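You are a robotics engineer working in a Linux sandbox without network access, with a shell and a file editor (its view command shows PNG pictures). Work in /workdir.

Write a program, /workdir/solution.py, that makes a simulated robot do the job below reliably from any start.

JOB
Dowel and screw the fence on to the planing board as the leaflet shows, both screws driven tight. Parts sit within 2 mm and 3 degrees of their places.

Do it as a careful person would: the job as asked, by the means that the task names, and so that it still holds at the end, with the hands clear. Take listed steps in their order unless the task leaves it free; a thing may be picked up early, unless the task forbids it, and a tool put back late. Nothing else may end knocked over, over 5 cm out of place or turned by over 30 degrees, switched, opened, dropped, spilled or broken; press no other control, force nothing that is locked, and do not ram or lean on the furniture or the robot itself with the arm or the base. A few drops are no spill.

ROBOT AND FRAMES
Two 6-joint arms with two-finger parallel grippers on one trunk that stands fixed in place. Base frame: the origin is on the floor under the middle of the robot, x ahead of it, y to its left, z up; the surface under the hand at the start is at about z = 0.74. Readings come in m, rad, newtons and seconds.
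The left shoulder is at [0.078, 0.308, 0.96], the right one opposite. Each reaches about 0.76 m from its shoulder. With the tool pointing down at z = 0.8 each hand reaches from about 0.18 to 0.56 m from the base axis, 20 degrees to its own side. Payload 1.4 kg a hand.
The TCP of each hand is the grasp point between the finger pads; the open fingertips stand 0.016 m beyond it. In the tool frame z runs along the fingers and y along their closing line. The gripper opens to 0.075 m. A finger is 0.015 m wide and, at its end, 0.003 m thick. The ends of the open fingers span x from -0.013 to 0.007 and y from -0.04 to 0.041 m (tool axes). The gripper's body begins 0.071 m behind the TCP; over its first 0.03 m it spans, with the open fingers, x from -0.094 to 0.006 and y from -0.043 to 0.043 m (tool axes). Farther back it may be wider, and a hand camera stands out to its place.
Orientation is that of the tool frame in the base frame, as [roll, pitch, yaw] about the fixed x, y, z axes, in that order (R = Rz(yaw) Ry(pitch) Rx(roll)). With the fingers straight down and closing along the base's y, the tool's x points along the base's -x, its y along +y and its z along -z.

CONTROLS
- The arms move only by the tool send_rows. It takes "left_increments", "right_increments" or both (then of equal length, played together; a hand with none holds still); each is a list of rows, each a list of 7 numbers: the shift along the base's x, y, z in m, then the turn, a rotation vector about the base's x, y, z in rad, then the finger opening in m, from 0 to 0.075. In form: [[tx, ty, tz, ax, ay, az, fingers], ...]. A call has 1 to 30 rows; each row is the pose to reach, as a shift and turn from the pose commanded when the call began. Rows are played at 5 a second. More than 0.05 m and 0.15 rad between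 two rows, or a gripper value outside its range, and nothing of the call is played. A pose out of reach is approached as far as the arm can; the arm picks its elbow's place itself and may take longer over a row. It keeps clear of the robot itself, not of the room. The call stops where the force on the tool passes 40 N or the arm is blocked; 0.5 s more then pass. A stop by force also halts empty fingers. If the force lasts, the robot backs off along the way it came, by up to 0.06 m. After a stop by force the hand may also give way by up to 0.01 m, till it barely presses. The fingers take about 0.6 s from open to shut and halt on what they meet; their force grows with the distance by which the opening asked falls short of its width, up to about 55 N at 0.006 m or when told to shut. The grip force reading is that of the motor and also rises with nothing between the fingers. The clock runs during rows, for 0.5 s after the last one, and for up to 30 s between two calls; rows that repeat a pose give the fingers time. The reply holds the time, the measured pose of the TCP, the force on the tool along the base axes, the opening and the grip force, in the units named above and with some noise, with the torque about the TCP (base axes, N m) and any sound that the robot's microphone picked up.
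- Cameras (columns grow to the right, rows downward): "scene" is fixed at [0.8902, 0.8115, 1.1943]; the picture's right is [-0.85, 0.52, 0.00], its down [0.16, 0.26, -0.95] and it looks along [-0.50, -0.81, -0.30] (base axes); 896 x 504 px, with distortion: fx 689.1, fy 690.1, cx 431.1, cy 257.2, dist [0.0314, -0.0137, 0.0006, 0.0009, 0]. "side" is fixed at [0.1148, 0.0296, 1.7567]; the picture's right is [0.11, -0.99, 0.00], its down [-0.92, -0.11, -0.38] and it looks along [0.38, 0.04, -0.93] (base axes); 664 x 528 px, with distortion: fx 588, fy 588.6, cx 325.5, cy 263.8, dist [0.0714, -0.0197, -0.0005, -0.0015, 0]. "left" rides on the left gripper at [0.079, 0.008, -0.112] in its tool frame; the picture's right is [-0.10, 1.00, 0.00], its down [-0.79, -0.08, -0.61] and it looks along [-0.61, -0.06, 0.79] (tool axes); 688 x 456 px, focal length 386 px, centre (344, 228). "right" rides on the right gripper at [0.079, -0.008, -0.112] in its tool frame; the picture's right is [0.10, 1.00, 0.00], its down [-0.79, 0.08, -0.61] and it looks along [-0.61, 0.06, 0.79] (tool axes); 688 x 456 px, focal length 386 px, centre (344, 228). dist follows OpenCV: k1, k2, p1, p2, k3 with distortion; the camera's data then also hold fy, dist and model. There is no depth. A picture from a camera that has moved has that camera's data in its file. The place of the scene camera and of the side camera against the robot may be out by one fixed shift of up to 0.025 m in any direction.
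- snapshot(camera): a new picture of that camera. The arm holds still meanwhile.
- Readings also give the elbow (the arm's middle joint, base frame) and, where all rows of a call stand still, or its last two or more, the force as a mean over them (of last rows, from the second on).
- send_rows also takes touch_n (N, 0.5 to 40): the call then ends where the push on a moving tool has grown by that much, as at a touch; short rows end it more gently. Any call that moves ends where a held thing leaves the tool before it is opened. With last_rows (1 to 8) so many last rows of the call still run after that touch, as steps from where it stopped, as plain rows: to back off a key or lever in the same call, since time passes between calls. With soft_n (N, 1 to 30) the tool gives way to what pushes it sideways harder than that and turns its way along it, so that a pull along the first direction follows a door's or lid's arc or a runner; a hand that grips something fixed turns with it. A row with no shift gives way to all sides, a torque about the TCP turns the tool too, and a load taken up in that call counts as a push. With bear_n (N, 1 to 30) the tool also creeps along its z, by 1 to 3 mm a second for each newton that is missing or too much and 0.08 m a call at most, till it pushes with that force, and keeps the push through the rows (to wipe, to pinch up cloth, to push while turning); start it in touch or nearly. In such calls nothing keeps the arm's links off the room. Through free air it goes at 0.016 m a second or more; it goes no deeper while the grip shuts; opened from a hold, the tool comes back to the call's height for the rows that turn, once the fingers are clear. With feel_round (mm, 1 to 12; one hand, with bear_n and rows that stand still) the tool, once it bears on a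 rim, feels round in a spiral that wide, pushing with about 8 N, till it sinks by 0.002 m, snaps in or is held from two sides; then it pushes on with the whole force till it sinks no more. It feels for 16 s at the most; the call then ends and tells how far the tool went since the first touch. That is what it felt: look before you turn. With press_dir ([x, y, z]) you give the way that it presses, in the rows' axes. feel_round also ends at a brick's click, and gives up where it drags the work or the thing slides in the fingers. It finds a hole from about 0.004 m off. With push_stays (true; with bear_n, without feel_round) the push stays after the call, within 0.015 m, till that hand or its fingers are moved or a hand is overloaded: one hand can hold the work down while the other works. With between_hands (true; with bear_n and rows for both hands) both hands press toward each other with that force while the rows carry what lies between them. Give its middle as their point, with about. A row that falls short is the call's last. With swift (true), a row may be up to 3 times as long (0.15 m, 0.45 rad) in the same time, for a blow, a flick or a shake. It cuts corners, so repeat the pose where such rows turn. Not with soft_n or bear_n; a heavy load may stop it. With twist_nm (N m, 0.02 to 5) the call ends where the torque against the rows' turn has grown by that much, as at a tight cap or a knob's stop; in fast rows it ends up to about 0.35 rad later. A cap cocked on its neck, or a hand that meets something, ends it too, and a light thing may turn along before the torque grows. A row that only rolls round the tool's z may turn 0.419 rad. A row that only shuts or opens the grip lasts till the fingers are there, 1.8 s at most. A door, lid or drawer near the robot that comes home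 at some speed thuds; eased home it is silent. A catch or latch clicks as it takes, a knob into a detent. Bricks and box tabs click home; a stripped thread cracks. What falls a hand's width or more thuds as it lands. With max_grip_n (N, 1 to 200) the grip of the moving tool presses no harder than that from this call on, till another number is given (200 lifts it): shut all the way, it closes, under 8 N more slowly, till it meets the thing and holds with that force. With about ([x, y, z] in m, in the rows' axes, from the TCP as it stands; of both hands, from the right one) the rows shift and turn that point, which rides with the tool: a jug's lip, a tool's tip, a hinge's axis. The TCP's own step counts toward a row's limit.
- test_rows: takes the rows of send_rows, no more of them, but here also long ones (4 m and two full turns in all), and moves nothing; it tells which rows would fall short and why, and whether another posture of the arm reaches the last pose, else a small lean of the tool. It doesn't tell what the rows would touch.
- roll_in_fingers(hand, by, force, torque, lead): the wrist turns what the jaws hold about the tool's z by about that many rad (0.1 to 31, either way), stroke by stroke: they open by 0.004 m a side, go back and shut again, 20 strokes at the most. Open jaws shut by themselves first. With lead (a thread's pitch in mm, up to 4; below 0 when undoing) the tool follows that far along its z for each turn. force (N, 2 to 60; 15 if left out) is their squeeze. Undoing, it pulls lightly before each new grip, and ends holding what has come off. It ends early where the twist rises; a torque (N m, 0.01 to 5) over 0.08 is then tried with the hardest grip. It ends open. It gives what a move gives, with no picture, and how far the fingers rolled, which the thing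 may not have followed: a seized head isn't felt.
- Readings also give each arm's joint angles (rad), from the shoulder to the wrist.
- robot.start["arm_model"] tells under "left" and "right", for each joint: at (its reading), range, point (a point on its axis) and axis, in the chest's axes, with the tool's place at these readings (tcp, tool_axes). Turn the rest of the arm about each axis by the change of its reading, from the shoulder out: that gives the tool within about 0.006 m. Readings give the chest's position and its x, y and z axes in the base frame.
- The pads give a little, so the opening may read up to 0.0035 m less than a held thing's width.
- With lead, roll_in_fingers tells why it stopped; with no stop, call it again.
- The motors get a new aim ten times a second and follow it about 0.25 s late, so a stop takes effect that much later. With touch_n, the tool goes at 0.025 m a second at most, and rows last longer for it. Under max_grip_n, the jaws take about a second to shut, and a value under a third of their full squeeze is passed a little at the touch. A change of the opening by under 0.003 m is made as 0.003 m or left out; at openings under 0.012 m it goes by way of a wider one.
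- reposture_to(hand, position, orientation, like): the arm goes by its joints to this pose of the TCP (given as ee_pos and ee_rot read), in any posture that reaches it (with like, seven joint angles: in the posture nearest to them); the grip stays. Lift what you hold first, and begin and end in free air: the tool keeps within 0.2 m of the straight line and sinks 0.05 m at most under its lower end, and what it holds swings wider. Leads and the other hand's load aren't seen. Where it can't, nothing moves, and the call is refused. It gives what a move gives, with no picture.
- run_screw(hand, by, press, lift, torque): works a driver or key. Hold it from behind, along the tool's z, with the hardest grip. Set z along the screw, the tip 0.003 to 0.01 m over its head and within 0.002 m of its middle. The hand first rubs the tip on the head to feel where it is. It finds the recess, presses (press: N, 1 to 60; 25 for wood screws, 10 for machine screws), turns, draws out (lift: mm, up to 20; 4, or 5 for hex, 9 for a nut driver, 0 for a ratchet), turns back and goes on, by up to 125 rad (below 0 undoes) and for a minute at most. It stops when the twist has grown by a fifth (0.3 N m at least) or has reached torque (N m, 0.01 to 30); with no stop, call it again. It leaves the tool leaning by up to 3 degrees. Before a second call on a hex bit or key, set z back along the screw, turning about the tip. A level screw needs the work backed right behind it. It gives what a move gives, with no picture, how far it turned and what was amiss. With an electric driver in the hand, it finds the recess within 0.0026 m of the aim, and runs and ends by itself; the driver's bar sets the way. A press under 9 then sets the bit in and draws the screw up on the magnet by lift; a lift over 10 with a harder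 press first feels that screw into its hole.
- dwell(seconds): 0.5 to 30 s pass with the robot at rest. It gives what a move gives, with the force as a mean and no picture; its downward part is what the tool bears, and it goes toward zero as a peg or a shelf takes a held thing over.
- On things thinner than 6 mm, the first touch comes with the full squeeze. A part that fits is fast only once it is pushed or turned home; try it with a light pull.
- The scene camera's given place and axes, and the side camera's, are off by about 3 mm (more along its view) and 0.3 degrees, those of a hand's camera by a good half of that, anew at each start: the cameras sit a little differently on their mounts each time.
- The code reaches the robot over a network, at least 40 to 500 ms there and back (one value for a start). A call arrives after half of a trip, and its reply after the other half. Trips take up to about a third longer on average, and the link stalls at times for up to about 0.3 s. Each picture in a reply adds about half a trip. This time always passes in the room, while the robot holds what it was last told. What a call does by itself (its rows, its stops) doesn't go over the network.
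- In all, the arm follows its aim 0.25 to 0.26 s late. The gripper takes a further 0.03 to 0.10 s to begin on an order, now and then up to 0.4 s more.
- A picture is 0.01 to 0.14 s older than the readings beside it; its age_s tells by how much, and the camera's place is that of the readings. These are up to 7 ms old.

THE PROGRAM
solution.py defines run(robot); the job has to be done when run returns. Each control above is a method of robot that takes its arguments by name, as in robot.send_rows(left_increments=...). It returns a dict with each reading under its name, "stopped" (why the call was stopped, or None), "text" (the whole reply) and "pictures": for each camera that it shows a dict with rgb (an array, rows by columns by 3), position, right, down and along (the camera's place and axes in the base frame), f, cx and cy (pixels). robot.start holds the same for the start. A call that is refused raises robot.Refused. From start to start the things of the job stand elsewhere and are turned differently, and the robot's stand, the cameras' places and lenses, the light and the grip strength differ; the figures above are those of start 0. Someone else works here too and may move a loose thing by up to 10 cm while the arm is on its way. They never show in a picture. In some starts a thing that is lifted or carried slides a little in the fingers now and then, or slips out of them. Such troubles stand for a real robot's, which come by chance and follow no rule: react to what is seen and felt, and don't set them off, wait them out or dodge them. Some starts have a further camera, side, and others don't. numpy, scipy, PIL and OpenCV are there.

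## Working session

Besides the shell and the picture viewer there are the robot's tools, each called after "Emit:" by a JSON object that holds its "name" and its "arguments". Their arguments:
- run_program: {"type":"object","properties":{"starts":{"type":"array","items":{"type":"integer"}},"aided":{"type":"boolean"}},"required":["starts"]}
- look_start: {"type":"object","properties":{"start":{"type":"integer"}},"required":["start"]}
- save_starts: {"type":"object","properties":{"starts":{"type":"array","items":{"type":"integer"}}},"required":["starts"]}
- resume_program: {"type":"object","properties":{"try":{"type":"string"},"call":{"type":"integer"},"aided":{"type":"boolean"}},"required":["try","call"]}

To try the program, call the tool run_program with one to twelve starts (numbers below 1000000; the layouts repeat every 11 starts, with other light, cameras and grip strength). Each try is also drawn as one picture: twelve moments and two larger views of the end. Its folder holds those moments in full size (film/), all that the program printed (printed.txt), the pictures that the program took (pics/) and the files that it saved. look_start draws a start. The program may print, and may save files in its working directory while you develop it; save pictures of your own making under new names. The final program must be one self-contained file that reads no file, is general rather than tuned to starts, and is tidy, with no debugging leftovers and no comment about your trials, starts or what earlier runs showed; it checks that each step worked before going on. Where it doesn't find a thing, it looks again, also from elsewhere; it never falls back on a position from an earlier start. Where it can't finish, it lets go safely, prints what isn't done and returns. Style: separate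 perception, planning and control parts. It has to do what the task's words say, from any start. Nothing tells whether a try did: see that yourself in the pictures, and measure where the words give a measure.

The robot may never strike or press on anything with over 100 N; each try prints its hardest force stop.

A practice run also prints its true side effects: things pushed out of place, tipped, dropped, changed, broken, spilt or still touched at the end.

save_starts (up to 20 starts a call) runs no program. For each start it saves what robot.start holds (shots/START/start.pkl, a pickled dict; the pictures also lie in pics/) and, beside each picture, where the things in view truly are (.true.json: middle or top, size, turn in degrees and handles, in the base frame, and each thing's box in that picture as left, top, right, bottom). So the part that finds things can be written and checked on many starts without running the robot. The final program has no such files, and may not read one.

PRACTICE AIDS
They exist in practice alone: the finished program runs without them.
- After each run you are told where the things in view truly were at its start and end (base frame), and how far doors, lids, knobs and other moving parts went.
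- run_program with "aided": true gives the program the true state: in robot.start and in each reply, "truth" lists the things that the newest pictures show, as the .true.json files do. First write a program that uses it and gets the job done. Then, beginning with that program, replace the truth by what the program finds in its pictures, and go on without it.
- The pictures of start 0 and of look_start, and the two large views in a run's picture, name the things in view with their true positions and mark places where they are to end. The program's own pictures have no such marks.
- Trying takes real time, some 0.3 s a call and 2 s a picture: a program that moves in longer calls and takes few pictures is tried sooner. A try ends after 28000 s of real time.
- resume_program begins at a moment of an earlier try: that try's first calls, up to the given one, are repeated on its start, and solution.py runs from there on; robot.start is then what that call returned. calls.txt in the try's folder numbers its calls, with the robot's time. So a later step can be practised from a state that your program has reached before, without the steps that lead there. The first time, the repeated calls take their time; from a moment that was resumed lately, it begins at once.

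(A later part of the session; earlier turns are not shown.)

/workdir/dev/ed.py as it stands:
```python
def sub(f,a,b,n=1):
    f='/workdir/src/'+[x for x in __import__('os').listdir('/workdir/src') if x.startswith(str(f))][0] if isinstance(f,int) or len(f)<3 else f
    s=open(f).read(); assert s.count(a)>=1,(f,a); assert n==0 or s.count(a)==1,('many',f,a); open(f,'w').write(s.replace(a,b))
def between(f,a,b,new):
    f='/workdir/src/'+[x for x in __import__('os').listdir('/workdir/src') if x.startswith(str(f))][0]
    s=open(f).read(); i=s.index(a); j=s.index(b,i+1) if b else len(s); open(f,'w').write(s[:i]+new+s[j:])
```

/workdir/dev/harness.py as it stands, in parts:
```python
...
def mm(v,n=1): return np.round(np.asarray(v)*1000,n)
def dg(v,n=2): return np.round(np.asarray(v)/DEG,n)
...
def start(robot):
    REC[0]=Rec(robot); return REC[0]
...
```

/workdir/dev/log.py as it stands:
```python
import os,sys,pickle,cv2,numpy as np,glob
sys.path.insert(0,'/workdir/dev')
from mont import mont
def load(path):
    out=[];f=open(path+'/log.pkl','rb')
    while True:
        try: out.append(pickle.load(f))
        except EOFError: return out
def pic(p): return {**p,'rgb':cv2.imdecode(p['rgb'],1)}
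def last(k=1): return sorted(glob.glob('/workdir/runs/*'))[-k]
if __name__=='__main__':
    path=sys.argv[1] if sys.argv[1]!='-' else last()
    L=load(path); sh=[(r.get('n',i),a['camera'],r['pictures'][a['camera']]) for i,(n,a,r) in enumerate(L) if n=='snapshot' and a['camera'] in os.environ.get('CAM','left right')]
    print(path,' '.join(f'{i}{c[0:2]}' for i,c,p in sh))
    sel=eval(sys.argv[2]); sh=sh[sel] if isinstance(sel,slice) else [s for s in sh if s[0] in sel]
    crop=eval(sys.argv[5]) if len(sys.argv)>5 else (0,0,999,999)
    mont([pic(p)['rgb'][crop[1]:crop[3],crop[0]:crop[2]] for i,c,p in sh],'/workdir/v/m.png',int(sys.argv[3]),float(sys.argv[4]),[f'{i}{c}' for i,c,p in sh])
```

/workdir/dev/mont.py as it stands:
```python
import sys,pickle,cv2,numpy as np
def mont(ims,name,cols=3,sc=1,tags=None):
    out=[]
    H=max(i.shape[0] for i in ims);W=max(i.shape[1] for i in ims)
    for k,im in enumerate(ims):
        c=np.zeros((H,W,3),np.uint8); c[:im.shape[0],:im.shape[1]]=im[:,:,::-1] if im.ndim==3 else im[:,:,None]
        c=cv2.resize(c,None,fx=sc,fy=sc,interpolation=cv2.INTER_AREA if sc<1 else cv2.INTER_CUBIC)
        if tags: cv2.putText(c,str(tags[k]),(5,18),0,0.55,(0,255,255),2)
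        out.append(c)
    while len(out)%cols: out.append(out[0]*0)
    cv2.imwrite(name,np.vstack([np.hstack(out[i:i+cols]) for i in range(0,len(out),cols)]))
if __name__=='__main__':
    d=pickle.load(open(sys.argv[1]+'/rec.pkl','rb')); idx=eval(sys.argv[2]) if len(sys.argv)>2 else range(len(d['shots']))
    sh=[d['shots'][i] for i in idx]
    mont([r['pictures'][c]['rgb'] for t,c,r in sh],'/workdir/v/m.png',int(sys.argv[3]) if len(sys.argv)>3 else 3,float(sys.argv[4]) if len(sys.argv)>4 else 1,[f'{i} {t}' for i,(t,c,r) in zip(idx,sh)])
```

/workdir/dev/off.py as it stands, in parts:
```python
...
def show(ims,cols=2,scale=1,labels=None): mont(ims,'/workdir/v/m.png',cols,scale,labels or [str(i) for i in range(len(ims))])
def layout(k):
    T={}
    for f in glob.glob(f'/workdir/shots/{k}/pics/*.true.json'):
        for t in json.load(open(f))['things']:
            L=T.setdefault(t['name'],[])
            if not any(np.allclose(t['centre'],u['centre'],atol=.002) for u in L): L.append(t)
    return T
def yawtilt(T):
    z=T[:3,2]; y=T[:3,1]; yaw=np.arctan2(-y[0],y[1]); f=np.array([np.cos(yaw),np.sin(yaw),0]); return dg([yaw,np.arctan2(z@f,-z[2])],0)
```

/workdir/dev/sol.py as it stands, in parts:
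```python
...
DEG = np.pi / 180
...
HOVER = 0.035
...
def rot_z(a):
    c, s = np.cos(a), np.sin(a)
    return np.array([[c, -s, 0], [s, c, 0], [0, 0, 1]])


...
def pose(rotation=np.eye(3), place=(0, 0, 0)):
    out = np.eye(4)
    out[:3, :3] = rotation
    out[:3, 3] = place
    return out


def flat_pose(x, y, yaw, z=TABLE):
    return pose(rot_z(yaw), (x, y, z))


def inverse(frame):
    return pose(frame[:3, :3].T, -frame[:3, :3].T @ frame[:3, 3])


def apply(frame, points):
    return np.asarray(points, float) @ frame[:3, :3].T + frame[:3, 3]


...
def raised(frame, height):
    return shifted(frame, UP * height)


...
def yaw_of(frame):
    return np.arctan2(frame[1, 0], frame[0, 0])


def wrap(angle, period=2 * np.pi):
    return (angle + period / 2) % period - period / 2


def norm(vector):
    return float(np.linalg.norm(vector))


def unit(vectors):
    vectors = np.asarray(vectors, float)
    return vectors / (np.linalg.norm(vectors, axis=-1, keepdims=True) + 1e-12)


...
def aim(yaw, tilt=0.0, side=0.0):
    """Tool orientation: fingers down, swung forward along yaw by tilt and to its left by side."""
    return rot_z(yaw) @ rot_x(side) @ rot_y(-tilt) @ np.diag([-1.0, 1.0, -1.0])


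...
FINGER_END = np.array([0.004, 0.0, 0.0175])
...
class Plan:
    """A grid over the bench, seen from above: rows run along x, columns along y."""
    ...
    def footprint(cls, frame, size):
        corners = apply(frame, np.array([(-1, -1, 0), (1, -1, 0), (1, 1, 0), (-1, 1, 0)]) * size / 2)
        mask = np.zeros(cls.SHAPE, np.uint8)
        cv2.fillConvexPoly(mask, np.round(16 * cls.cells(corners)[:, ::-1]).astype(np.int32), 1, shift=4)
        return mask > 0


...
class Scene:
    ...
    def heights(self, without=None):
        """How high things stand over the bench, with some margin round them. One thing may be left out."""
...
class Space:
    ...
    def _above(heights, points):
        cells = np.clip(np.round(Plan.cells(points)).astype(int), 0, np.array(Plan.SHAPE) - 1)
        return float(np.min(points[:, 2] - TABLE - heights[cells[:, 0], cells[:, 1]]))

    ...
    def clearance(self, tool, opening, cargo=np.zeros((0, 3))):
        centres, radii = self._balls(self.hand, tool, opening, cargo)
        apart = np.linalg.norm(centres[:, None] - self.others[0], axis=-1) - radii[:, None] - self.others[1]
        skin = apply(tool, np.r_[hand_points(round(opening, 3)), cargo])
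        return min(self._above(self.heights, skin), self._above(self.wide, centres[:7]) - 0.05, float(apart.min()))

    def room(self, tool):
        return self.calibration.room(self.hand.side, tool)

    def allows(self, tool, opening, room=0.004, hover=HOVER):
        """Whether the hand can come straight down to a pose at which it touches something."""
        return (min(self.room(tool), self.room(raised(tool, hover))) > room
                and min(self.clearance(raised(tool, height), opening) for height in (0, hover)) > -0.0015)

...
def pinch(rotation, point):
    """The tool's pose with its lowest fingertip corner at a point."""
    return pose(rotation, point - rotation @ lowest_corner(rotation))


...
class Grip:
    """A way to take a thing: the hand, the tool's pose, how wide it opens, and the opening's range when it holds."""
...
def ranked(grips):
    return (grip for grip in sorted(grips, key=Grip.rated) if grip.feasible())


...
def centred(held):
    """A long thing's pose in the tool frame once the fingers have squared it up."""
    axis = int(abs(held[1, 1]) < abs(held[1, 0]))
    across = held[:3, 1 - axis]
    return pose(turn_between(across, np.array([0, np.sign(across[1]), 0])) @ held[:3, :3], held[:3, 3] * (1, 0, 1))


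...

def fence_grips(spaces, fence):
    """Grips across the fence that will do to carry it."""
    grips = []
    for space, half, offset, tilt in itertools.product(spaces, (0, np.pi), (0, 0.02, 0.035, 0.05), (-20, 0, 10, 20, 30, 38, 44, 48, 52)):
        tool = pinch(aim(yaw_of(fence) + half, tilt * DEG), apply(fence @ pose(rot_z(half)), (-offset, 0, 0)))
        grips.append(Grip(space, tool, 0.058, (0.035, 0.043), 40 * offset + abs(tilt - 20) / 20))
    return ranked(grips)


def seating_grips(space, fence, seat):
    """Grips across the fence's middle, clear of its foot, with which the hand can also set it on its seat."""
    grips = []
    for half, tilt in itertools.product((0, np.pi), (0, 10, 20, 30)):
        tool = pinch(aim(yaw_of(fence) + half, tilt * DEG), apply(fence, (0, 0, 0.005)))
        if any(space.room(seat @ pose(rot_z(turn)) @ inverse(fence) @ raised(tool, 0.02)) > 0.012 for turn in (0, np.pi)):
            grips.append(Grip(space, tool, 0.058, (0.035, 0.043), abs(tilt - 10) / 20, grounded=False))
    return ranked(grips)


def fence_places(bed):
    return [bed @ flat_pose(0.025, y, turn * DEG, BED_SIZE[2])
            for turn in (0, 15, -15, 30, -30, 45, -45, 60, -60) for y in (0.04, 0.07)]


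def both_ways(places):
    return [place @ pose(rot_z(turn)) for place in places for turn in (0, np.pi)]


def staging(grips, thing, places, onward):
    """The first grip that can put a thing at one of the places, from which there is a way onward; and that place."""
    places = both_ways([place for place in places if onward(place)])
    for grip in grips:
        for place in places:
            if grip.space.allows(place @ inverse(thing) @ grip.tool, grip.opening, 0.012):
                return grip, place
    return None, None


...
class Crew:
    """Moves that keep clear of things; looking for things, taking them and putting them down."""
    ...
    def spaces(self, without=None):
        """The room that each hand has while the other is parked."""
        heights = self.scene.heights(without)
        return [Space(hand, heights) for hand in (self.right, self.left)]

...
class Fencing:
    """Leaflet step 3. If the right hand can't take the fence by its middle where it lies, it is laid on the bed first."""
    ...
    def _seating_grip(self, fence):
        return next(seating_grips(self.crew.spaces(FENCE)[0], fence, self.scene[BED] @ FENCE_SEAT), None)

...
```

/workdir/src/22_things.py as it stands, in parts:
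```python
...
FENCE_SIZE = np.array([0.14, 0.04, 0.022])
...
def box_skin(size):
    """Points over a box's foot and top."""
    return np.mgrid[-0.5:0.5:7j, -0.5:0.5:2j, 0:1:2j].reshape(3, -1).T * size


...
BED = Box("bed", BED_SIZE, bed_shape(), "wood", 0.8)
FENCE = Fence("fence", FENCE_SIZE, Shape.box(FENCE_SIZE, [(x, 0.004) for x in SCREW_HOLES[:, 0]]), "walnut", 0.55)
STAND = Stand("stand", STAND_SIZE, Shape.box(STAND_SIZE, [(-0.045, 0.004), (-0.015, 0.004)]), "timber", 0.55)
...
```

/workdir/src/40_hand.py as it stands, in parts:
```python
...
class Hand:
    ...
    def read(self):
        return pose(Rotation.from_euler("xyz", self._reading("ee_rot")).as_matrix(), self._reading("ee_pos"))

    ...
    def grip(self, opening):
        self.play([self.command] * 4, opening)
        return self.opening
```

```bash
cd /workdir; cat $(ls -d runs/* | tail -1)/notes.txt | cut -c1-170 | tail -120
```

```text
30 clock 63.9 sightings 7 misfit 51 1
30 bed [ 446.2 -179.2] 5.53
30 fence [635.9  25.8] 1.99
30 stand [425.5  83.8] 11.25
30 block [ 608.  -365.4] 0.69
30 dowel [601.8  87.9] -50.63
30 dowel [607.5 -80.9] 47.86
30 CHECKPOINT survey
30 dowel [601.8  87.9 744. ] left cost 0.2
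32 seen [0.3 0.6 0. ] 2.82
40 take left height 2.1 width 6.5
46 put 0.8
53 on bed [-10.7  55.2  28. ] -0.05 0.72
59 take right height 3.0 width 6.5
63 held 7.2 [-0.7  1.3] 0.176
66 bed 124 125 [-0.7 -0.9  1. ] [ 0.28 -0.11 -0.06]
70 surface 7.0
75 off [ 1.5 -0.3 -0.2]
77 peck 0 [0.1 0.1]
81 bed 127 129 [-0.1 -0.5  1.1] [ 0.25 -0.18 -0.23]
84 off [-0.3 -0.2 -3.2]
87 peck 1 [2.7 3.9 4.6]
93 bed 120 125 [-0.2 -0.9  0.5] [-0.   -0.11  0.49]
93 gapes -0.7
97 home 8.8 off 0.5
101 shove [] [ 424.6 -268.8  812.2] [0.2, -0.1, -1.4] 0.0 [0.428, -0.271, 0.767] y98.0 t0
103 bed 118 123 [-0.2  0.3  0.8] [ 0.02 -0.1   0.  ]
103 gapes -0.6
109 home 3.3 off 0.1
113 shove [] [ 426.1 -268.3  808.1] [-0.2, 0.0, -0.9] 0.0 [0.429, -0.271, 0.763] y98.0 t0
115 bed 118 123 [0.2 0.6 1. ] [ 0.17 -0.07 -0.07]
115 gapes -0.51
119 home 0.2 off 1.4
123 shove [] [ 427.1 -266.8  808.8] [0.5, 0.2, -0.3] 0.0 [0.429, -0.271, 0.763] y94.0 t0
125 bed 119 124 [0.1 0.5 1. ] [ 0.18 -0.08 -0.03]
125 gapes -0.49
129 home -0.3 off 1.2
131 CHECKPOINT dowel0
131 dowel [607.5 -80.9 744. ] right cost 0.6
133 seen [-1.8  2.8  0. ] 1.13
138 take right height 1.9 width 6.5
144 put 1.8
150 on bed [-4.7 28.  28. ] -0.11 0.67
156 take right height 2.7 width 6.5
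160 held 7.3 [-0.1  1. ] 0.174
163 bed 112 117 [-0.5 -0.4  0.8] [ 0.29 -0.13 -0.01]
167 surface 6.6
171 off [ 0.1 -0.2 -3. ]
174 peck 0 [3.5 5.6 7.5]
180 bed 68 72 [-1.1  2.3  0.8] [ 0.03 -0.08  0.59]
180 gapes -0.67
186 home 9.2 off 2.1
189 bed 66 71 [0.4 0.9 1. ] [ 0.11 -0.01 -0.33]
189 gapes -0.63
195 home 9.4 off 0.6
199 shove [] [ 531.3 -254.6  813.4] [-0.4, 0.4, -0.9] 0.0 [0.533, -0.259, 0.766] y89.0 t0|[0.428, -0.269, 0.763] y96.0 t0
201 bed 67 71 [-0.3 -0.2  0.8] [ 0.08 -0.06  0.07]
201 gapes -0.48
207 home 2.5 off 1.1
208 shove cut stops so far: 1, the hardest at 40 N
210 shove [] [ 523.2 -257.9  816.2] [-0.9, -0.2, -0.5] 0.0 [0.534, -0.258, 0.763] y89.0 t0|[0.428, -0.269, 0.763] y97.0 t0
212 bed 68 73 [0.3 0.5 0.6] [ 0.07 -0.04  0.2 ]
212 gapes -0.45
223 home 0.3 off 2.0
227 bed 66 71 [-0.2 -0.9  1.2] [0.06 0.06 0.19]
227 gapes -0.44
233 home 0.0 off 2.7
236 bed 67 71 [0.2 1.4 0.8] [ 0.03 -0.07 -0.17]
236 gapes -0.48
242 home 0.3 off 1.4
246 shove [] [ 525.3 -250.5  808.9] [0.4, 0.5, -0.2] 0.0 [0.534, -0.258, 0.763] y88.0 t0|[0.428, -0.269, 0.763] y95.0 t0
248 bed 67 72 [ 0.5 -0.9  0.7] [-0.02 -0.05 -0.18]
248 gapes -0.46
252 home 0.5 off 0.8
254 CHECKPOINT dowel1
257 fence left 1.4 106 114 [-1.   0.4  0. ]
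264 take left height 1.6 width 39.6
271 put 5.8
280 fence right 0.0 94 95 [-1.1  0.8  0. ]
283 take right height 0.0 width 39.6
288 held fence 63 67 [-0.9 -0.2 -0.9] [ 0.31 -2.73 -0.31]
288 bed 47 47 [0.5 0.1 0.3] [0.11 0.03 0.29]
292 surface 1.4 [[1.5 0.8 1.3]
 [1.5 0.8 1.6]]
297 off [-1.   0.1 -2.7] [-1.   0.2 -2.5]
301 peck 0 [-2.8 -3.1 -4.6 -6.1] [-3.  -3.1 -4.3 -5.7]
310 home 1 8.8 0.9
311 shove cut stops so far: 2, the hardest at 43 N
313 shove [] [ 522.6 -255.4  823.5] [4.5, 1.1, -0.7] 0.0 [0.481, -0.264, 0.778] y-174.0 t1|[0.534, -0.258, 0.763] y93.0 t0|[0.429, -0.269, 0.764] y90.0 t0
320 home 0 4.7 1.3
321 shove cut stops so far: 3, the hardest at 49 N
323 shove [] [ 421.8 -266.3  828.8] [-3.6, 0.7, -0.3] 0.0 [0.481, -0.264, 0.777] y-174.0 t0|[0.534, -0.258, 0.763] y93.0 t0|[0.429, -0.269, 0.764] y90.0 t0
328 home 1 3.4 0.6
329 shove cut stops so far: 4, the hardest at 49 N
331 shove [] [ 524.2 -254.1  822.1] [2.3, -0.3, -0.7] 0.0 [0.481, -0.264, 0.776] y-174.0 t0|[0.534, -0.258, 0.763] y93.0 t0|[0.429, -0.269, 0.764] y90.0 t0
337 home 0 2.5 1.9
338 shove cut stops so far: 5, the hardest at 49 N
340 shove [] [ 421.9 -266.4  827.4] [0.0, 0.6, 0.3] 0.0 [0.481, -0.264, 0.776] y-174.0 t0|[0.534, -0.258, 0.763] y93.0 t0|[0.429, -0.269, 0.764] y90.0 t0
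345 home 1 1.9 1.3
346 shove cut stops so far: 6, the hardest at 49 N
348 shove [] [ 523.7 -253.8  818.7] [1.0, -0.4, -0.9] 0.0 [0.481, -0.264, 0.775] y-174.0 t0|[0.534, -0.258, 0.763] y93.0 t0|[0.429, -0.269, 0.764] y90.0 t0
353 home 0 1.4 1.0
354 shove cut stops so far: 7, the hardest at 49 N
356 shove [] [ 419.6 -264.9  827.3] [-0.6, 0.1, -0.6] 0.0 [0.481, -0.264, 0.775] y-174.0 t0|[0.534, -0.258, 0.763] y93.0 t0|[0.429, -0.269, 0.764] y90.0 t0
361 home 1 1.1 1.0
362 shove cut stops so far: 8, the hardest at 49 N
364 shove [] [ 525.8 -253.2  822.4] [0.6, 0.2, 0.0] 0.0 [0.481, -0.264, 0.775] y-174.0 t0|[0.534, -0.258, 0.763] y93.0 t0|[0.429, -0.269, 0.764] y90.0 t0
369 home 0 0.8 1.3
370 shove cut stops so far: 9, the hardest at 49 N
372 shove [] [ 420.9 -264.1  827. ] [-0.7, 0.2, -0.1] 0.0 [0.481, -0.264, 0.775] y-174.0 t0|[0.534, -0.258, 0.763] y93.0 t0|[0.429, -0.269, 0.764] y90.0 t0
377 home 1 1.5 0.9
379 CHECKPOINT fence
```

```bash
cd /workdir; for d in runs/018_* runs/03[1-7]*; do echo $d $(stat -c '%w' $d/log.pkl | cut -c12-19) $(stat -c '%y' $d/log.pkl | cut -c12-19) $(stat -c '%y' $d/film.png | cut -c12-19) $(wc -l < $d/calls.txt); done; head -5 runs/037_start0/calls.txt; awk '{print $3}' runs/037_start0/calls.txt | sort | uniq -c | sort -rn | head -3; nproc; du -sh runs; df -h /workdir | tail -1
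```

```text
runs/018_start0 01:12:00 01:13:00 00:00:00 24
runs/018_start1 01:10:58 01:11:53 00:00:00 24
runs/018_start10 01:11:28 01:12:27 00:00:00 24
runs/018_start2 01:12:01 01:12:55 00:00:00 24
runs/018_start3 01:10:58 01:11:52 00:00:00 24
runs/018_start4 01:10:57 01:11:47 00:00:00 24
runs/018_start5 01:11:26 01:12:26 00:00:00 24
runs/018_start6 01:11:25 01:12:20 00:00:00 24
runs/018_start7 01:11:26 01:12:25 00:00:00 24
runs/018_start8 01:10:57 01:11:47 00:00:00 24
runs/018_start9 01:12:02 01:12:56 00:00:00 24
runs/031_start0 02:54:40 02:58:21 00:00:00 240
runs/032_start0 03:04:31 03:04:43 00:00:00 243
runs/033_start0 03:06:16 03:09:13 00:00:00 318
runs/034_start0 03:11:02 03:21:45 00:00:00 500
runs/035_start0 03:32:44 03:34:48 00:00:00 559
runs/036_start0 03:36:08 03:40:21 00:00:00 610
runs/037_start0 03:44:03 03:58:43 00:00:00 379
1 2.1 s send_rows
2 2.6 s snapshot
3 4.9 s send_rows
4 5.3 s snapshot
5 7.2 s send_rows
    379 s
2
1.2G	runs
/dev/vda        252G  2.7G   79G   4% /
```

```bash
cd /workdir; ls runs/018_start2; cat > /tmp/p.py <<'E'
exec(open('/workdir/dev/ed.py').read())
between(30,"def fence_grips(","def seating_grips(",'''def fence_grips(spaces, fence):
    """Grips across the fence that will do to carry it. A skewed one swings it round as the fingers shut, so it needs room."""
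    grips = []
    for space, half, offset, skew, tilt in itertools.product(spaces, (0, np.pi), (0, 0.02, 0.035, 0.05), (0, -12, 12, -22, 22, -30, 30, -36, 36),
                                                             (-20, 0, 10, 20, 30, 38, 44, 48, 52)):
        rotation = aim(yaw_of(fence) + half + skew * DEG, tilt * DEG)
        ground = apply(fence @ pose(rot_z(half)), (-offset, 0, 0))
        tool = pinch(rotation, ground + 0.008 * bool(skew) * unit(rotation[:, 2] * (1, 1, 0)))
        if space.room(tool) > 0:
            swings = [pose(rot_z(turn), ground - rot_z(turn) @ ground) @ fence for turn in np.linspace(0, skew * DEG, 4)[2:]]
            if not skew or all(space.clear_of(apply(swing, box_skin(FENCE_SIZE))) for swing in swings):
                grips.append(Grip(space, tool, 0.075 if skew else 0.058, (0.035, 0.046), 40 * offset + abs(tilt - 20) / 20 + abs(skew) / 10))
    return ranked(grips)


''')
sub(30,'''    def room(self, tool):
        return self.calibration''','''    def clear_of(self, points):
        return self._above(self.heights, points) > -0.0015

    def room(self, tool):
        return self.calibration''')
sub(30,"            if grip.space.allows(place @ inverse(thing) @ grip.tool, grip.opening, 0.012):","            if grip.space.allows(place @ inverse(centred(inverse(grip.tool) @ thing)), grip.opening, 0.012):")
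E
python3 /tmp/p.py; cat dev/e7.py | head -30
```

```text
calls.txt
film
film.png
log.pkl
pics
printed.txt
solution.py
state24.pkl
def run(robot):
    rec,link,cal,H,_=setup(robot); h=H['right']; l=H['left']
    jmove(l,pose(aim(0,5*DEG),[.30,.38,.99]),0.0)
    jmove(h,pose(aim(15*DEG,-8*DEG),[.33,-.18,.99]),0.0); v=h.look()
    fits=[locate(v,BED,c@pose(rot_z(t)),lying(v,c,.008,3*DEG,4),v.wood) for c in search_box([v],lambda v:v.wood,BED_SIZE,2) for t in (0,np.pi)]
    print([(f.matched,f.expected) for f in fits]); f=max(fits,key=lambda f:f.matched*f.share)
    cal.add(v,cal.new_mark(f.world),f); c=raised(cal.mark(0),.024)[:3,3]
    def see(h,g):
        jmove(h,g); v=h.look(); n=sum(s[0]==h.side for s in cal.sightings)
        f=locate(v,BED,cal.mark(0),lying(v,cal.mark(0),.001,.2*DEG,8 if n==0 else 3),v.wood); print(h.side[0],f.matched,f.expected,round(f.scatter,2),end=' | ')
        if f.share>.6 and f.matched>50: cal.add(v,0,f)
    see(h,pose(aim(-20*DEG,8*DEG),[.32,-.24,.99]))
    see(h,viewpose(h,c+[0,.05,0],55,-10,10,.30))
    see(h,viewpose(h,c+[-.04,0,0],105,-25,0,.26))
    see(h,viewpose(h,c+[.08,.08,0],25,15,0,.30))
    see(h,viewpose(h,c+[-.06,0,0],5,30,-5,.22))
    jmove(h,pose(aim(0,10*DEG),[.30,-.38,.99]))
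    see(l,pose(aim(-35*DEG,-5*DEG),[.34,.13,.99]))
    see(l,viewpose(l,c,-65,20,0,.3))
    see(l,viewpose(l,c+[.1,.12,0],-20,10,-12,.3))
    see(l,pose(aim(-80*DEG,-15*DEG),[.46,.12,.93]))
    see(l,pose(aim(0,-5*DEG),[.42,.15,.96]))
    print(cal.marks[0]); checkpoint(rec,link,cal,H)
```

```bash
cd /workdir; cat >> dev/off.py <<'E'
def truecrew(k):
    class R: pass
    R.start=pickle.load(open(f'/workdir/shots/{k}/start.pkl','rb')); crew=Crew(R); S=crew.scene; S.clutter[:]=0; S.green[:]=True
    T=layout(k)
    for n,L in T.items():
        for t in L:
            if 'size' not in t or 'foot_top_z' not in t: continue
            c=t['centre']; f=flat_pose(c[0],c[1],t['yaw']*DEG)
            if 'bed' in n: S.frames['bed']=flat_pose(c[0],c[1],wrap((t['yaw']-90)*DEG,np.pi))
            elif 'fence' in n: S.frames['fence']=f
            elif n=='tool block': S.frames['block']=f
            elif n=='screw stand': S.frames['stand']=f
            elif 'dowel' in n: S.dowels.append(flat_pose(c[0],c[1],(t['yaw']+90)*DEG,.744))
            elif 'screw' in n or c[0]>1.1 or abs(c[1])>.58: continue
            else:
                m=Plan.footprint(f,np.array(t['size'])); S.clutter[m]=np.maximum(S.clutter[m],min(.048,t['foot_top_z'][1]-.74))
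    W=T.get('wood screw',[])
    if S[STAND] is None and len(W)==2:
        a,b=sorted((np.array(w['centre']) for w in W),key=lambda c:c[0]); y=np.arctan2(*(b-a)[1::-1]); S.frames['stand']=flat_pose(*a[:2],y)@pose(place=(-.015,0,0))
    return crew
E
cat > /tmp/a.py <<'E'
exec(open('/workdir/dev/off.py').read())
import time
for k in range(11):
    crew=truecrew(k); S=crew.scene; S.dowels=[]; S.filled=[0,1]; F=Fencing(crew); t=time.time()
    if S[FENCE] is None: print(k,'no fence'); continue
    direct=F._seating_grip(S[FENCE])
    G=list(itertools.islice(fence_grips(crew.spaces(FENCE),S[FENCE]),200))
    g,p=staging(iter(G),S[FENCE],fence_places(S[BED]),F._seating_grip)
    print(k,mm(S[FENCE][:2,3]),dg(yaw_of(S[FENCE]),0),'direct',bool(direct),len(G),end=' ')
    if g: h=inverse(g.tool)@S[FENCE]; print(g.hand.side,yawtilt(g.tool),'cost',round(g.cost,1),'room',mm(g.space.room(g.tool)),'off',mm(norm((S[FENCE][:2,3]-apply(g.tool,FINGER_END)[:2]))),'place',dg(yaw_of(p)),round(time.time()-t,1))
    else: print('NONE')
E
python3 /tmp/a.py
```

```text
0 [638.  20.] -179.0 direct False 96 left [ 1. 48.] cost 1.4 room 33.9 off 2.2 place -175.0 0.7
1 [652.  48.] 56.0 direct False 4 NONE
2 [658. -45.] -97.0 direct False 0 NONE
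3 [678.  76.] -175.0 direct False 56 left [-7. 52.] cost 2.8 room 37.9 off 10.1 place 178.0 0.8
4 [623.  63.] -22.0 direct False 125 NONE
5 [661.  59.] -10.0 direct False 83 NONE
6 [648.  22.] -89.0 direct False 24 left [-59.  52.] cost 5.4 room 28.0 off 12.3 place -6.0 0.5
7 [657. 101.] 6.0 direct False 59 left [ 6. 30.] cost 2.5 room 27.0 off 47.5 place 4.0 0.6
8 [635.  87.] 180.0 direct False 100 left [-0. 38.] cost 0.9 room 33.7 off 2.4 place -166.0 0.8
9 [773. 116.] -38.0 direct False 4 left [-16.  52.] cost 5.8 room 8.0 off 40.8 place -5.0 0.6
10 [579.  31.] 169.0 direct False 136 NONE
```

```bash
cd /workdir; cat > /tmp/a.py <<'E'
exec(open('/workdir/dev/off.py').read())
for k in (1,4,5,10):
    crew=truecrew(k); S=crew.scene; S.dowels=[]; S.filled=[0,1]; F=Fencing(crew)
    G=list(itertools.islice(fence_grips(crew.spaces(FENCE),S[FENCE]),200))
    P=fence_places(S[BED]); print(k,mm(S[BED][:2,3]),dg(yaw_of(S[BED])),[int(bool(F._seating_grip(p))) for p in P])
    for g in G[:3]:
        T=[p@inverse(centred(inverse(g.tool)@S[FENCE])) for p in both_ways(P)]
        print('  ',g.hand.side,yawtilt(g.tool),[(int(1000*min(g.space.room(t),g.space.room(raised(t,HOVER)))),int(1000*g.space.clearance(t,g.opening))) for t in T if g.space.room(t)>0][:10])
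E
python3 /tmp/a.py
```

```text
1 [ 470. -165.] 0.0 [0, 0, 0, 0, 0, 0, 0, 0, 0, 0, 0, 0, 0, 0, 0, 0, 0, 0]
   left [20. 52.] [(41, -215), (65, -215), (2, -215), (28, -215), (68, -212), (91, -212), (84, -87), (106, 0), (89, -87), (110, 0)]
   right [20. 52.] [(90, -215), (98, -215), (85, -215), (91, -215), (93, -212), (88, -212), (85, -215), (90, -215), (75, -87), (72, 0)]
   right [20. 44.] [(91, -89), (99, -89), (85, -151), (92, -151), (100, -89), (97, 0), (86, -215), (91, -215), (86, -89), (83, 0)]
4 [ 466. -182.] 4.0 [0, 0, 0, 0, 0, 0, 0, 0, 0, 0, 0, 0, 0, 0, 0, 0, 0, 0]
   left [-22.  38.] [(15, -210), (12, -152), (37, -139), (27, -165), (51, -92), (34, -212), (57, -92), (32, -215), (54, -92)]
   left [-22.  44.] [(5, -209), (31, -209), (-3, -215), (33, -89), (58, -89), (51, -107), (75, -89), (59, -212), (82, -89), (58, -215)]
   left [-22.  48.] [(15, -209), (42, -88), (2, -215), (46, -88), (72, 0), (66, -88), (90, 0), (75, -212), (98, 0), (73, -215)]
5 [ 433. -188.] 1.0 [0, 0, 0, 0, 0, 0, 0, 0, 0, 0, 0, 0, 0, 0, 0, 0, 0, 0]
   left [-10.  48.] [(32, 0), (58, 0), (18, 0), (63, 0), (88, 0), (83, 0), (107, 0), (91, 0), (114, 0), (89, -151)]
   left [-10.  52.] [(42, 0), (69, 0), (-2, 0), (24, 0), (76, 0), (100, 0), (97, 0), (118, 0), (107, 0), (120, 0)]
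   left [-10.  44.] [(22, 0), (48, 0), (12, 0), (49, 0), (74, 0), (67, 0), (91, 0), (75, -89), (98, 0), (73, -151)]
10 [ 461. -191.] -11.0 [0, 0, 0, 0, 0, 0, 0, 0, 0, 0, 0, 0, 0, 0, 0, 0, 0, 0]
   left [-11.  30.] [(-2, -198), (1, -155), (0, -198)]
   left [-11.  38.] [(-2, -215), (16, -212), (12, -215), (30, -188), (19, -215), (36, -123), (18, -215), (34, -177), (9, -215), (23, -212)]
   left [-11.  44.] [(17, -215), (37, -212), (11, -215), (36, -215), (54, -111), (44, -215), (62, -107), (43, -215), (59, -107), (32, -215)]
```

```bash
cd /workdir; cat > /tmp/a.py <<'E'
exec(open('/workdir/dev/off.py').read())
ALL={}
for k in range(11):
    T=layout(k)
    if k==6: T={}
    for run in glob.glob(f'/workdir/runs/018_start{k}'):
        for n,a,r in load(run)[::-1]:
            for t in r.get('truth',[]):
                L=T.setdefault(t['name'],[])
                if not any(np.allclose(t['centre'],u['centre'],atol=.012) for u in L): L.append(t)
    ALL[k]=T; print(k,{n[-8:]:[(t['centre'][:2],t['yaw']) for t in T.get(n,[])] for n in ('tool block','screw stand','rebated birch bed')})
pickle.dump(ALL,open('/workdir/dev/layouts.pkl','wb'))
E
python3 /tmp/a.py
```

```text
0 {'ol block': [([0.61, -0.37], 0.0)], 'ew stand': [([0.429, 0.079], 11.0)], 'irch bed': [([0.449, -0.182], 95.0)]}
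1 {'ol block': [([0.61, -0.37], 0.0)], 'ew stand': [([0.488, 0.075], -13.0)], 'irch bed': [([0.47, -0.165], 90.0)]}
2 {'ol block': [([0.66, -0.32], 0.0)], 'ew stand': [([0.489, 0.102], 8.0)], 'irch bed': [([0.498, -0.112], 92.0)]}
3 {'ol block': [([0.66, -0.37], 0.0)], 'ew stand': [([0.45, 0.068], 10.0)], 'irch bed': [([0.495, -0.13], 88.0)]}
4 {'ol block': [([0.61, -0.37], 0.0)], 'ew stand': [([0.432, 0.062], -27.0)], 'irch bed': [([0.466, -0.182], 94.0)]}
5 {'ol block': [([0.61, -0.37], 0.0)], 'ew stand': [([0.468, 0.033], 3.0)], 'irch bed': [([0.433, -0.188], 91.0)]}
6 {'ol block': [([0.61, -0.22], 0.0)], 'ew stand': [([0.442, 0.196], 5.0)], 'irch bed': [([0.468, -0.036], 84.0), ([0.45, 0.013], 84.0)]}
7 {'ol block': [([0.66, -0.32], 0.0)], 'ew stand': [([0.486, 0.084], 2.0)], 'irch bed': [([0.49, -0.086], 94.0)]}
8 {'ol block': [([0.61, -0.32], 0.0)], 'ew stand': [([0.458, 0.035], 2.0)], 'irch bed': [([0.46, -0.131], 89.0)]}
9 {'ol block': [([0.61, -0.27], 0.0)], 'ew stand': [([0.466, 0.123], 8.0)], 'irch bed': [([0.443, -0.07], 85.0)]}
10 {'ol block': [([0.61, -0.42], 0.0)], 'ew stand': [([0.426, 0.017], 2.0)], 'irch bed': [([0.461, -0.191], 79.0)]}
```

```bash
cd /workdir; sed -i "s|    T=layout(k)\$|    T=pickle.load(open('/workdir/dev/layouts.pkl','rb'))[k]|" dev/off.py; cat > /tmp/a.py <<'E'
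exec(open('/workdir/dev/off.py').read())
import time
for k in range(11):
    crew=truecrew(k); S=crew.scene; S.dowels=[]; S.filled=[0,1]; F=Fencing(crew); t=time.time()
    direct=F._seating_grip(S[FENCE])
    G=list(itertools.islice(fence_grips(crew.spaces(FENCE),S[FENCE]),200))
    g,p=staging(iter(G),S[FENCE],fence_places(S[BED]),F._seating_grip)
    print(k,mm(S[FENCE][:2,3]),dg(yaw_of(S[FENCE]),0),'direct',bool(direct),len(G),end=' ')
    if g: h=inverse(g.tool)@S[FENCE]; print(g.hand.side,yawtilt(g.tool),'cost',round(g.cost,1),'room',mm(g.space.room(g.tool)),'off',mm(norm((S[FENCE][:2,3]-apply(g.tool,FINGER_END)[:2]))),'place',dg(yaw_of(p)),round(time.time()-t,1))
    else: print('NONE')
    if k in (1,2):
        im=np.dstack([np.clip(S.heights()*4000,0,255).astype(np.uint8)]*3)[::-1,::-1]; cv2.imwrite(f'/tmp/h{k}.png',im)
show([cv2.imread('/tmp/h1.png'),cv2.imread('/tmp/h2.png')],2,1.4)
E
python3 /tmp/a.py
```

```text
0 [638.  20.] -179.0 direct False 95 left [ 1. 48.] cost 1.4 room 33.9 off 2.2 place -175.0 0.8
1 [652.  48.] 56.0 direct False 4 left [20. 52.] cost 5.2 room 11.7 off 10.1 place 0.0 0.7
2 [658. -45.] -97.0 direct False 1 right [47. 38.] cost 6.5 room 7.2 off 42.0 place -178.0 0.7
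3 [678.  76.] -175.0 direct False 30 left [-7. 52.] cost 2.8 room 37.9 off 10.1 place 178.0 0.6
4 [623.  63.] -22.0 direct False 67 left [-22.  38.] cost 0.9 room 43.5 off 2.4 place 4.0 0.6
5 [661.  59.] -10.0 direct False 44 left [-10.  48.] cost 1.4 room 42.8 off 2.2 place 1.0 0.7
6 [648.  22.] -89.0 direct False 35 left [-59.  52.] cost 5.4 room 28.0 off 12.3 place -6.0 0.6
7 [657. 101.] 6.0 direct False 53 left [ 6. 30.] cost 2.5 room 27.0 off 47.5 place 4.0 0.7
8 [635.  87.] 180.0 direct False 100 left [-0. 38.] cost 0.9 room 33.7 off 2.4 place 179.0 0.7
9 [773. 116.] -38.0 direct False 4 left [-16.  52.] cost 5.8 room 8.0 off 40.8 place -5.0 0.6
10 [579.  31.] 169.0 direct False 75 left [-11.  38.] cost 0.9 room 65.1 off 2.4 place 169.0 0.7
```

```bash
cd /workdir; grep -l -i "driver\|screw" dev/e*.py; for r in runs/00* runs/01[0-7]*; do if grep -q -i "run_screw\|shaft" $r/printed.txt $r/calls.txt 2>/dev/null; then echo $r $(wc -l < $r/calls.txt) $(wc -l < $r/printed.txt) $(grep -c run_screw $r/calls.txt); fi; done; cat dev/e5.py dev/e6.py | cut -c1-260
```

```text
dev/e4.py
dev/e5.py
runs/002_start0 35 36 0
runs/008_start0 38 18 0
runs/009_start0 42 22 0
runs/010_start0 77 17 0
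runs/011_start0 47 15 0
runs/012_start0 89 15 0
runs/013_start0 145 23 0
def run(robot):
    rec,link,cal,H,X=setup(robot,'/workdir/runs/012_start0/state89.pkl'); h=H['right']; l=H['left']; tip=X['tip']; W=(np.array([0,0,-3.2]),np.zeros(3)); h.loads=[W]
    R0=rot_z(-35*DEG)@h.tool[:3,:3]
    def at(p): return pose(R0,np.array(p)-R0@tip)
    P=apply(cal.mark(0),PILOT_HOLES[0]); print(P)
    jmove(h,raised(h.tool,.02)); jmove(h,at(P+[0,0,.06])); jmove(l,viewpose(l,P+[0,0,.02],-60,45,0,.22,(-.6,0,.8)))
    g=at(P+[0,0,.042]); h.line(g); h.settle(g,.0005,tip)
    T=tr(link,['shaft','wood screw'],'scene'); l.look()
    s=min([t for t in T if 'wood screw' in t['name']],key=lambda t:t['centre'][1]); sh=[t for t in T if 'shaft' in t['name']][0]
    tip=apply(inverse(h.tool),np.array(s['centre'])-.018*np.array(sh['axis'])); X['tip2']=tip
    g=at(P+[0,0,.004]); h.line(g); h.settle(g,.0005,tip); l.look(); tr(link,['shaft','wood screw'],'scene')
    checkpoint(rec,link,cal,H,X)
    for z in (.001,-.002):
        g=at(P+[0,0,z]); h.line(g,step=.003); print(z,mm(apply(h.tool,tip))); l.look()
    for F in (3,6,9,12,16,20,20,25):
        h.loads=[W,(UP*F,tip)]; g=at([*P[:2],apply(h.tool,tip)[2]-.001]); h.line(g,step=.02); print(F,mm(apply(h.tool,tip)),dg(difference(h.tool,g)[3:]),h.force,h._reading('moment'),link.readings['clock'],extra(h.reply)); l.look(); tr(link,['shaft','wood screw
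    h.loads=[W]; h.line(g)
    h.line(raised(g,.03)); l.look(); tr(link,['shaft','wood screw','bed'],'scene')
def run(robot):
    rec,link,cal,H,X=setup(robot,'/workdir/runs/016_start0/state94.pkl'); h=H['right']; l=H['left']; B=cal.mark(0); by=yaw_of(B)
    g=X['g']; D=X['dowel']; v,f=see_bed(h,cal); P=apply(h.tool@f.in_tool,DOWEL_HOLES[1]); print(v.project_held(apply(D,[[-.015,0,0],[.015,0,0]])),v.project(P), mm(cal.terms['right'][10:13]))
    rear=apply(inverse(v.mount),apply(D,[-.015,0,0])); rear[:2]=(np.array([348.7,177.8])-v.centre)/v.focal*rear[2]; rear=apply(v.mount,rear); print(mm(rear),mm(apply(D,[-.015,0,0])))
    tip=rear+.03*D[:3,0]; g=pose(g[:3,:3],P-g[:3,:3]@tip)
    h.line(raised(g,.006)); h.settle(raised(g,.004),.0005,tip); h.look()
    for F in (0,2,4,7,10,14,18):
        h.loads=[(UP*F,tip)]; h.line(raised(g,min(0,apply(h.tool,tip)[2]-P[2]))); print(F,mm(apply(h.tool,tip)-P),h.force,mm(h.opening),extra(h.reply)); h.look(); tr(link,['dowel'],'scene')
    h.loads=[]; g=h.tool; h.line(g); h.grip(.02); h.line(raised(g,.05)); h.look(); tr(link,['dowel'],'scene'); X['P']=P
    checkpoint(rec,link,cal,H,X)
```

```bash
cd /workdir; cat dev/e4.py | cut -c1-330; for r in 011 012 013; do echo == $r; cut -c1-260 runs/${r}_start0/printed.txt; done; python3 dev/log.py runs/013_start0 "slice(0,4)" 2 1
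```

```text
def run(robot):
    rec,link,cal,H,X=setup(robot,'/workdir/runs/010_start0/state56.pkl'); h=H['right']; l=H['left']; tip=X['tip']; W=(np.array([0,0,-3.2]),np.zeros(3)); h.loads=[W]
    tip=apply(inverse(h.tool),[.449,.0812,.784]); X['tip']=tip
    R0=h.tool[:3,:3]
    def at(p): return pose(R0,np.array(p)-R0@tip)
    S=np.array([.4428,.0828,.781])
    g=at(S+[0,0,.003]); h.line(g); h.settle(g,.0005,tip); l.look(); tr(link,['shaft','wood screw'],'scene')
    for z in (.001,-.001,-.003):
        g=at(S+[0,0,z]); h.line(g,step=.003); print(z,mm(apply(h.tool,tip))); l.look()
    for F in (2,4):
        h.loads=[W,(UP*F,tip)]; h.line(g); print(F,mm(apply(h.tool,tip)),dg(difference(h.tool,g)[3:]),h.force,extra(h.reply)); l.look(); tr(link,['shaft','wood screw'],'scene')
    h.loads=[W]; h.line(g)
    for z in (.01,.025,.045):
        h.line(raised(g,z),step=.005); print(z,mm(apply(h.tool,tip)),h.force,extra(h.reply)); l.look(); tr(link,['shaft','wood screw'],'scene')
    checkpoint(rec,link,cal,H,X)
== 011
  T wood screw [0.443, 0.083, 0.763] y11.0 t2 | wood screw [0.473, 0.088, 0.763] y11.0 t2 | driver shaft [0.568, -0.37, 0.746] y0.0 t[0.0, -0.01, 1.0]
0.001 [442.3  81.9 780.8]
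-0.001 [441.6  82.3 779.6]
-0.003 [441.4  82.9 776.8]
2 [428.7  55.8 743.6] [-3.96  2.   -0.05] [0.2 0.8 0.7] []
  T wood screw [0.443, 0.083, 0.763] y11.0 t2 | wood screw [0.473, 0.088, 0.763] y11.0 t2 | driver shaft [0.568, -0.37, 0.746] y0.0 t[0.0, -0.01, 1.0]
4 [411.1  22.5 706. ] [-8.45  4.55 -0.06] [0.  0.3 0.5] []
  T wood screw [0.443, 0.083, 0.763] y11.0 t2 | wood screw [0.473, 0.088, 0.763] y11.0 t2 | driver shaft [0.568, -0.37, 0.746] y0.0 t[0.0, -0.01, 1.0]
0.01 [443.8  79.8 782.9] [-2.   1.  -1.9] []
  T wood screw [0.443, 0.083, 0.763] y11.0 t2 | wood screw [0.473, 0.088, 0.763] y11.0 t2 | driver shaft [0.568, -0.37, 0.746] y0.0 t[0.0, -0.01, 1.0]
0.025 [444.5  79.8 799.5] [ 1.7 -0.1  0.5] []
  T wood screw [0.443, 0.083, 0.763] y11.0 t2 | wood screw [0.473, 0.088, 0.763] y11.0 t2 | driver shaft [0.568, -0.37, 0.746] y0.0 t[0.0, -0.01, 1.0]
0.045 [444.2  79.9 820.2] [-0.9  0.3 -0.7] []
  T wood screw [0.443, 0.083, 0.763] y11.0 t2 | wood screw [0.473, 0.088, 0.763] y11.0 t2 | driver shaft [0.568, -0.37, 0.746] y0.0 t[0.0, -0.01, 1.0]
CHECKPOINT 33
== 012
  T wood screw [0.442, 0.083, 0.763] y-2.0 t4 | wood screw [0.471, 0.089, 0.763] y13.0 t4 | driver shaft [0.443, 0.081, 0.781] y-0.3 t[-0.01, 0.01, 1.0]
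0.001 [442.6  82.4 783.3]
-0.001 [443.2  83.4 783.2]
-0.003 [443.7  83.5 783.1]
2 [444.2  84.6 783.4] [ 0.31 -0.57  0.15] [-0.4 -0.4  0.5] []
  T wood screw [0.443, 0.083, 0.763] y-7.0 t1 | wood screw [0.472, 0.089, 0.763] y13.0 t4 | driver shaft [0.443, 0.083, 0.78] y-0.3 t[-0.02, 0.01, 1.0]
4 [445.1  86.1 784.1] [ 0.5  -0.8   0.15] [-0.4 -0.7  2.8] []
  T wood screw [0.443, 0.083, 0.763] y-13.0 t1 | wood screw [0.472, 0.089, 0.763] y13.0 t4 | driver shaft [0.444, 0.083, 0.78] y-0.2 t[-0.02, 0.01, 1.0]
0.01 [440.9  80.8 782.8] [ 0.   0.3 -5.6] []
  T wood screw [0.441, 0.081, 0.765] y-49.0 t3 | wood screw [0.47, 0.087, 0.763] y11.0 t3 | driver shaft [0.44, 0.081, 0.78] y-0.2 t[-0.01, 0.01, 1.0]
0.025 [440.5  79.9 797.9] [-1.1 -0.9 -5.5] []
  T wood screw [0.44, 0.081, 0.78] y-47.0 t2 | wood screw [0.47, 0.087, 0.763] y11.0 t2 | driver shaft [0.439, 0.08, 0.796] y-0.2 t[-0.01, 0.02, 1.0]
0.045 [440.2  81.9 817.9] [ 0.4 -0.4 -3.9] []
  T wood screw [0.44, 0.081, 0.8] y-47.0 t1 | wood screw [0.47, 0.087, 0.763] y11.0 t2 | driver shaft [0.44, 0.082, 0.816] y-0.2 t[-0.01, 0.02, 1.0]
CHECKPOINT 89
== 013
[ 0.4617 -0.2662  0.764 ]
  T wood screw [0.465, -0.263, 0.784] y-82.0 t2 | wood screw [0.47, 0.087, 0.763] y11.0 t2 | driver shaft [0.465, -0.263, 0.8] y-0.2 t[-0.03, 0.0, 1.0]
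  T wood screw [0.461, -0.265, 0.786] y-82.0 t1 | wood screw [0.47, 0.087, 0.763] y11.0 t2 | driver shaft [0.46, -0.265, 0.802] y-0.2 t[-0.02, 0.0, 1.0]
CHECKPOINT 113
0.001 [ 462.2 -265.6  767.6]
-0.002 [ 463.  -264.9  763.8]
3 [ 456.9 -266.2  761.3] [0.01 0.88 0.38] [ 0.9  0.9 -0.6] [0.03, 0.05, 0.0] 160.7 []
  T ed birch bed [0.449, -0.182, 0.752] y95.0 t180 | wood screw [0.458, -0.266, 0.779] y-87.0 t12 | wood screw [0.47, 0.087, 0.763] y11.0 t2 | driver shaft [0.454, -0.266, 0.795] y-0.2 t[0.0, 0.0, 1.0]
6 [ 459.2 -266.4  764.2] [-0.01  0.38  0.28] [-1.1 -0.5  4.1] [0.02, 0.3, -0.02] 163.6 []
  T ed birch bed [0.449, -0.182, 0.752] y95.0 t180 | wood screw [0.458, -0.266, 0.779] y-84.0 t13 | wood screw [0.47, 0.087, 0.763] y11.0 t2 | driver shaft [0.454, -0.265, 0.796] y-410.6 t[-0.01, 0.0, 1.0]
9 [ 455.8 -262.8  764.4] [0.37 0.99 0.7 ] [-1.2  0.9  8.3] [0.13, 0.45, -0.02] 166.4 []
  T ed birch bed [0.449, -0.182, 0.752] y95.0 t180 | wood screw [0.46, -0.265, 0.779] y-88.0 t7 | wood screw [0.47, 0.087, 0.763] y11.0 t2 | driver shaft [0.395, -0.265, 0.756] y-948.9 t[0.18, 0.01, 0.98]
12 [ 400.  -266.3  726.2] [-0.21  9.88  0.63] [-1.3  0.3  3.2] [0.05, 0.13, 0.03] 169.2 []
  T ed birch bed [0.449, -0.182, 0.752] y95.0 t180 | wood screw [0.46, -0.265, 0.779] y-88.0 t7 | wood screw [0.47, 0.087, 0.763] y11.0 t2 | driver shaft [0.394, -0.265, 0.756] y-1151.8 t[0.18, 0.01, 0.98]
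16 [ 441.2 -243.7  719.6] [3.12 3.19 1.3 ] [-1.   1.9 14.5] [0.41, 0.69, -0.11] 173.0 []
  T ed birch bed [0.449, -0.182, 0.752] y95.0 t180 | wood screw [0.46, -0.265, 0.779] y-88.0 t7 | wood screw [0.47, 0.087, 0.763] y11.0 t2 | driver shaft [0.396, -0.24, 0.756] y-3424.4 t[0.27, -0.05, 0.96]
20 [ 454.2 -212.6  727.4] [7.89 1.29 2.47] [-1.4  0.5  2.2] [-0.02, 0.3, 0.09] 176.5 ['stops so far: 1', 'stopped in row 4 (right hand): the arm was blocked; the commanded pose is now the measured one']
  T ed birch bed [0.449, -0.182, 0.752] y95.0 t180 | wood screw [0.46, -0.265, 0.779] y-88.0 t7 | wood screw [0.47, 0.087, 0.763] y11.0 t2 | driver shaft [0.398, -0.225, 0.756] y-5166.4 t[0.27, -0.1, 0.96]
20 [ 456.6 -210.4  724.5] [8.19 1.68 2.51] [-0.5  0.5  2.4] [0.07, 0.33, 0.03] 180.9 ['stops so far: 2', 'stopped in row 9 (right hand): the arm was blocked; the commanded pose is now the measured one']
  T ed birch bed [0.449, -0.182, 0.752] y95.0 t180 | wood screw [0.46, -0.265, 0.779] y-88.0 t7 | wood screw [0.47, 0.087, 0.763] y11.0 t2 | driver shaft [0.395, -0.223, 0.756] y-6481.7 t[0.31, -0.1, 0.95]
25 [ 265.7 -295.1  636.3] [-3.31 28.7  -3.13] [ 1.1  0.  -3.2] [-0.04, -0.13, -0.06] 186.1 ['stops so far: 3, the hardest at 40 N', 'stopped in row 11 (right hand): the force on the tool passed its limit at 40 N (the readings are from after the stop); the comm
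  T ed birch bed [0.449, -0.182, 0.752] y95.0 t180 | wood screw [0.459, -0.265, 0.779] y-88.0 t8 | wood screw [0.47, 0.087, 0.763] y11.0 t2 | driver shaft [0.218, -0.294, 0.717] y-7752.5 t[0.81, 0.05, 0.59]
  T ed birch bed [0.449, -0.182, 0.752] y95.0 t180 | wood screw [0.459, -0.265, 0.779] y-88.0 t8 | wood screw [0.47, 0.087, 0.763] y11.0 t2 | driver shaft [0.393, -0.271, 0.809] y-7752.5 t[0.4, 0.05, 0.91]
runs/013_start0 13le 23le 26le 28le 30le 33le 36le 39le 42le 45le 48le 51le 55le
```

```bash
cd /workdir; python3 - <<'E'
import sys; sys.path.insert(0,'dev')
from log import *
A=load('runs/012_start0'); B=load('runs/013_start0'); C=load('runs/010_start0')
def sh(L,c): return [pic(r['pictures'][c])['rgb'] for n,a,r in L if n=='snapshot' and a['camera']==c]
print(len(sh(A,'left')),len(sh(B,'left')),len(sh(C,'right')),len(sh(C,'left')))
ims=[sh(A,'left')[0],sh(A,'left')[-1],sh(B,'left')[0]]+sh(C,'right')[-3:]
mont(ims,'v/m.png',2,1,[str(i) for i in range(len(ims))])
E
```

```text
9 13 0 8
```

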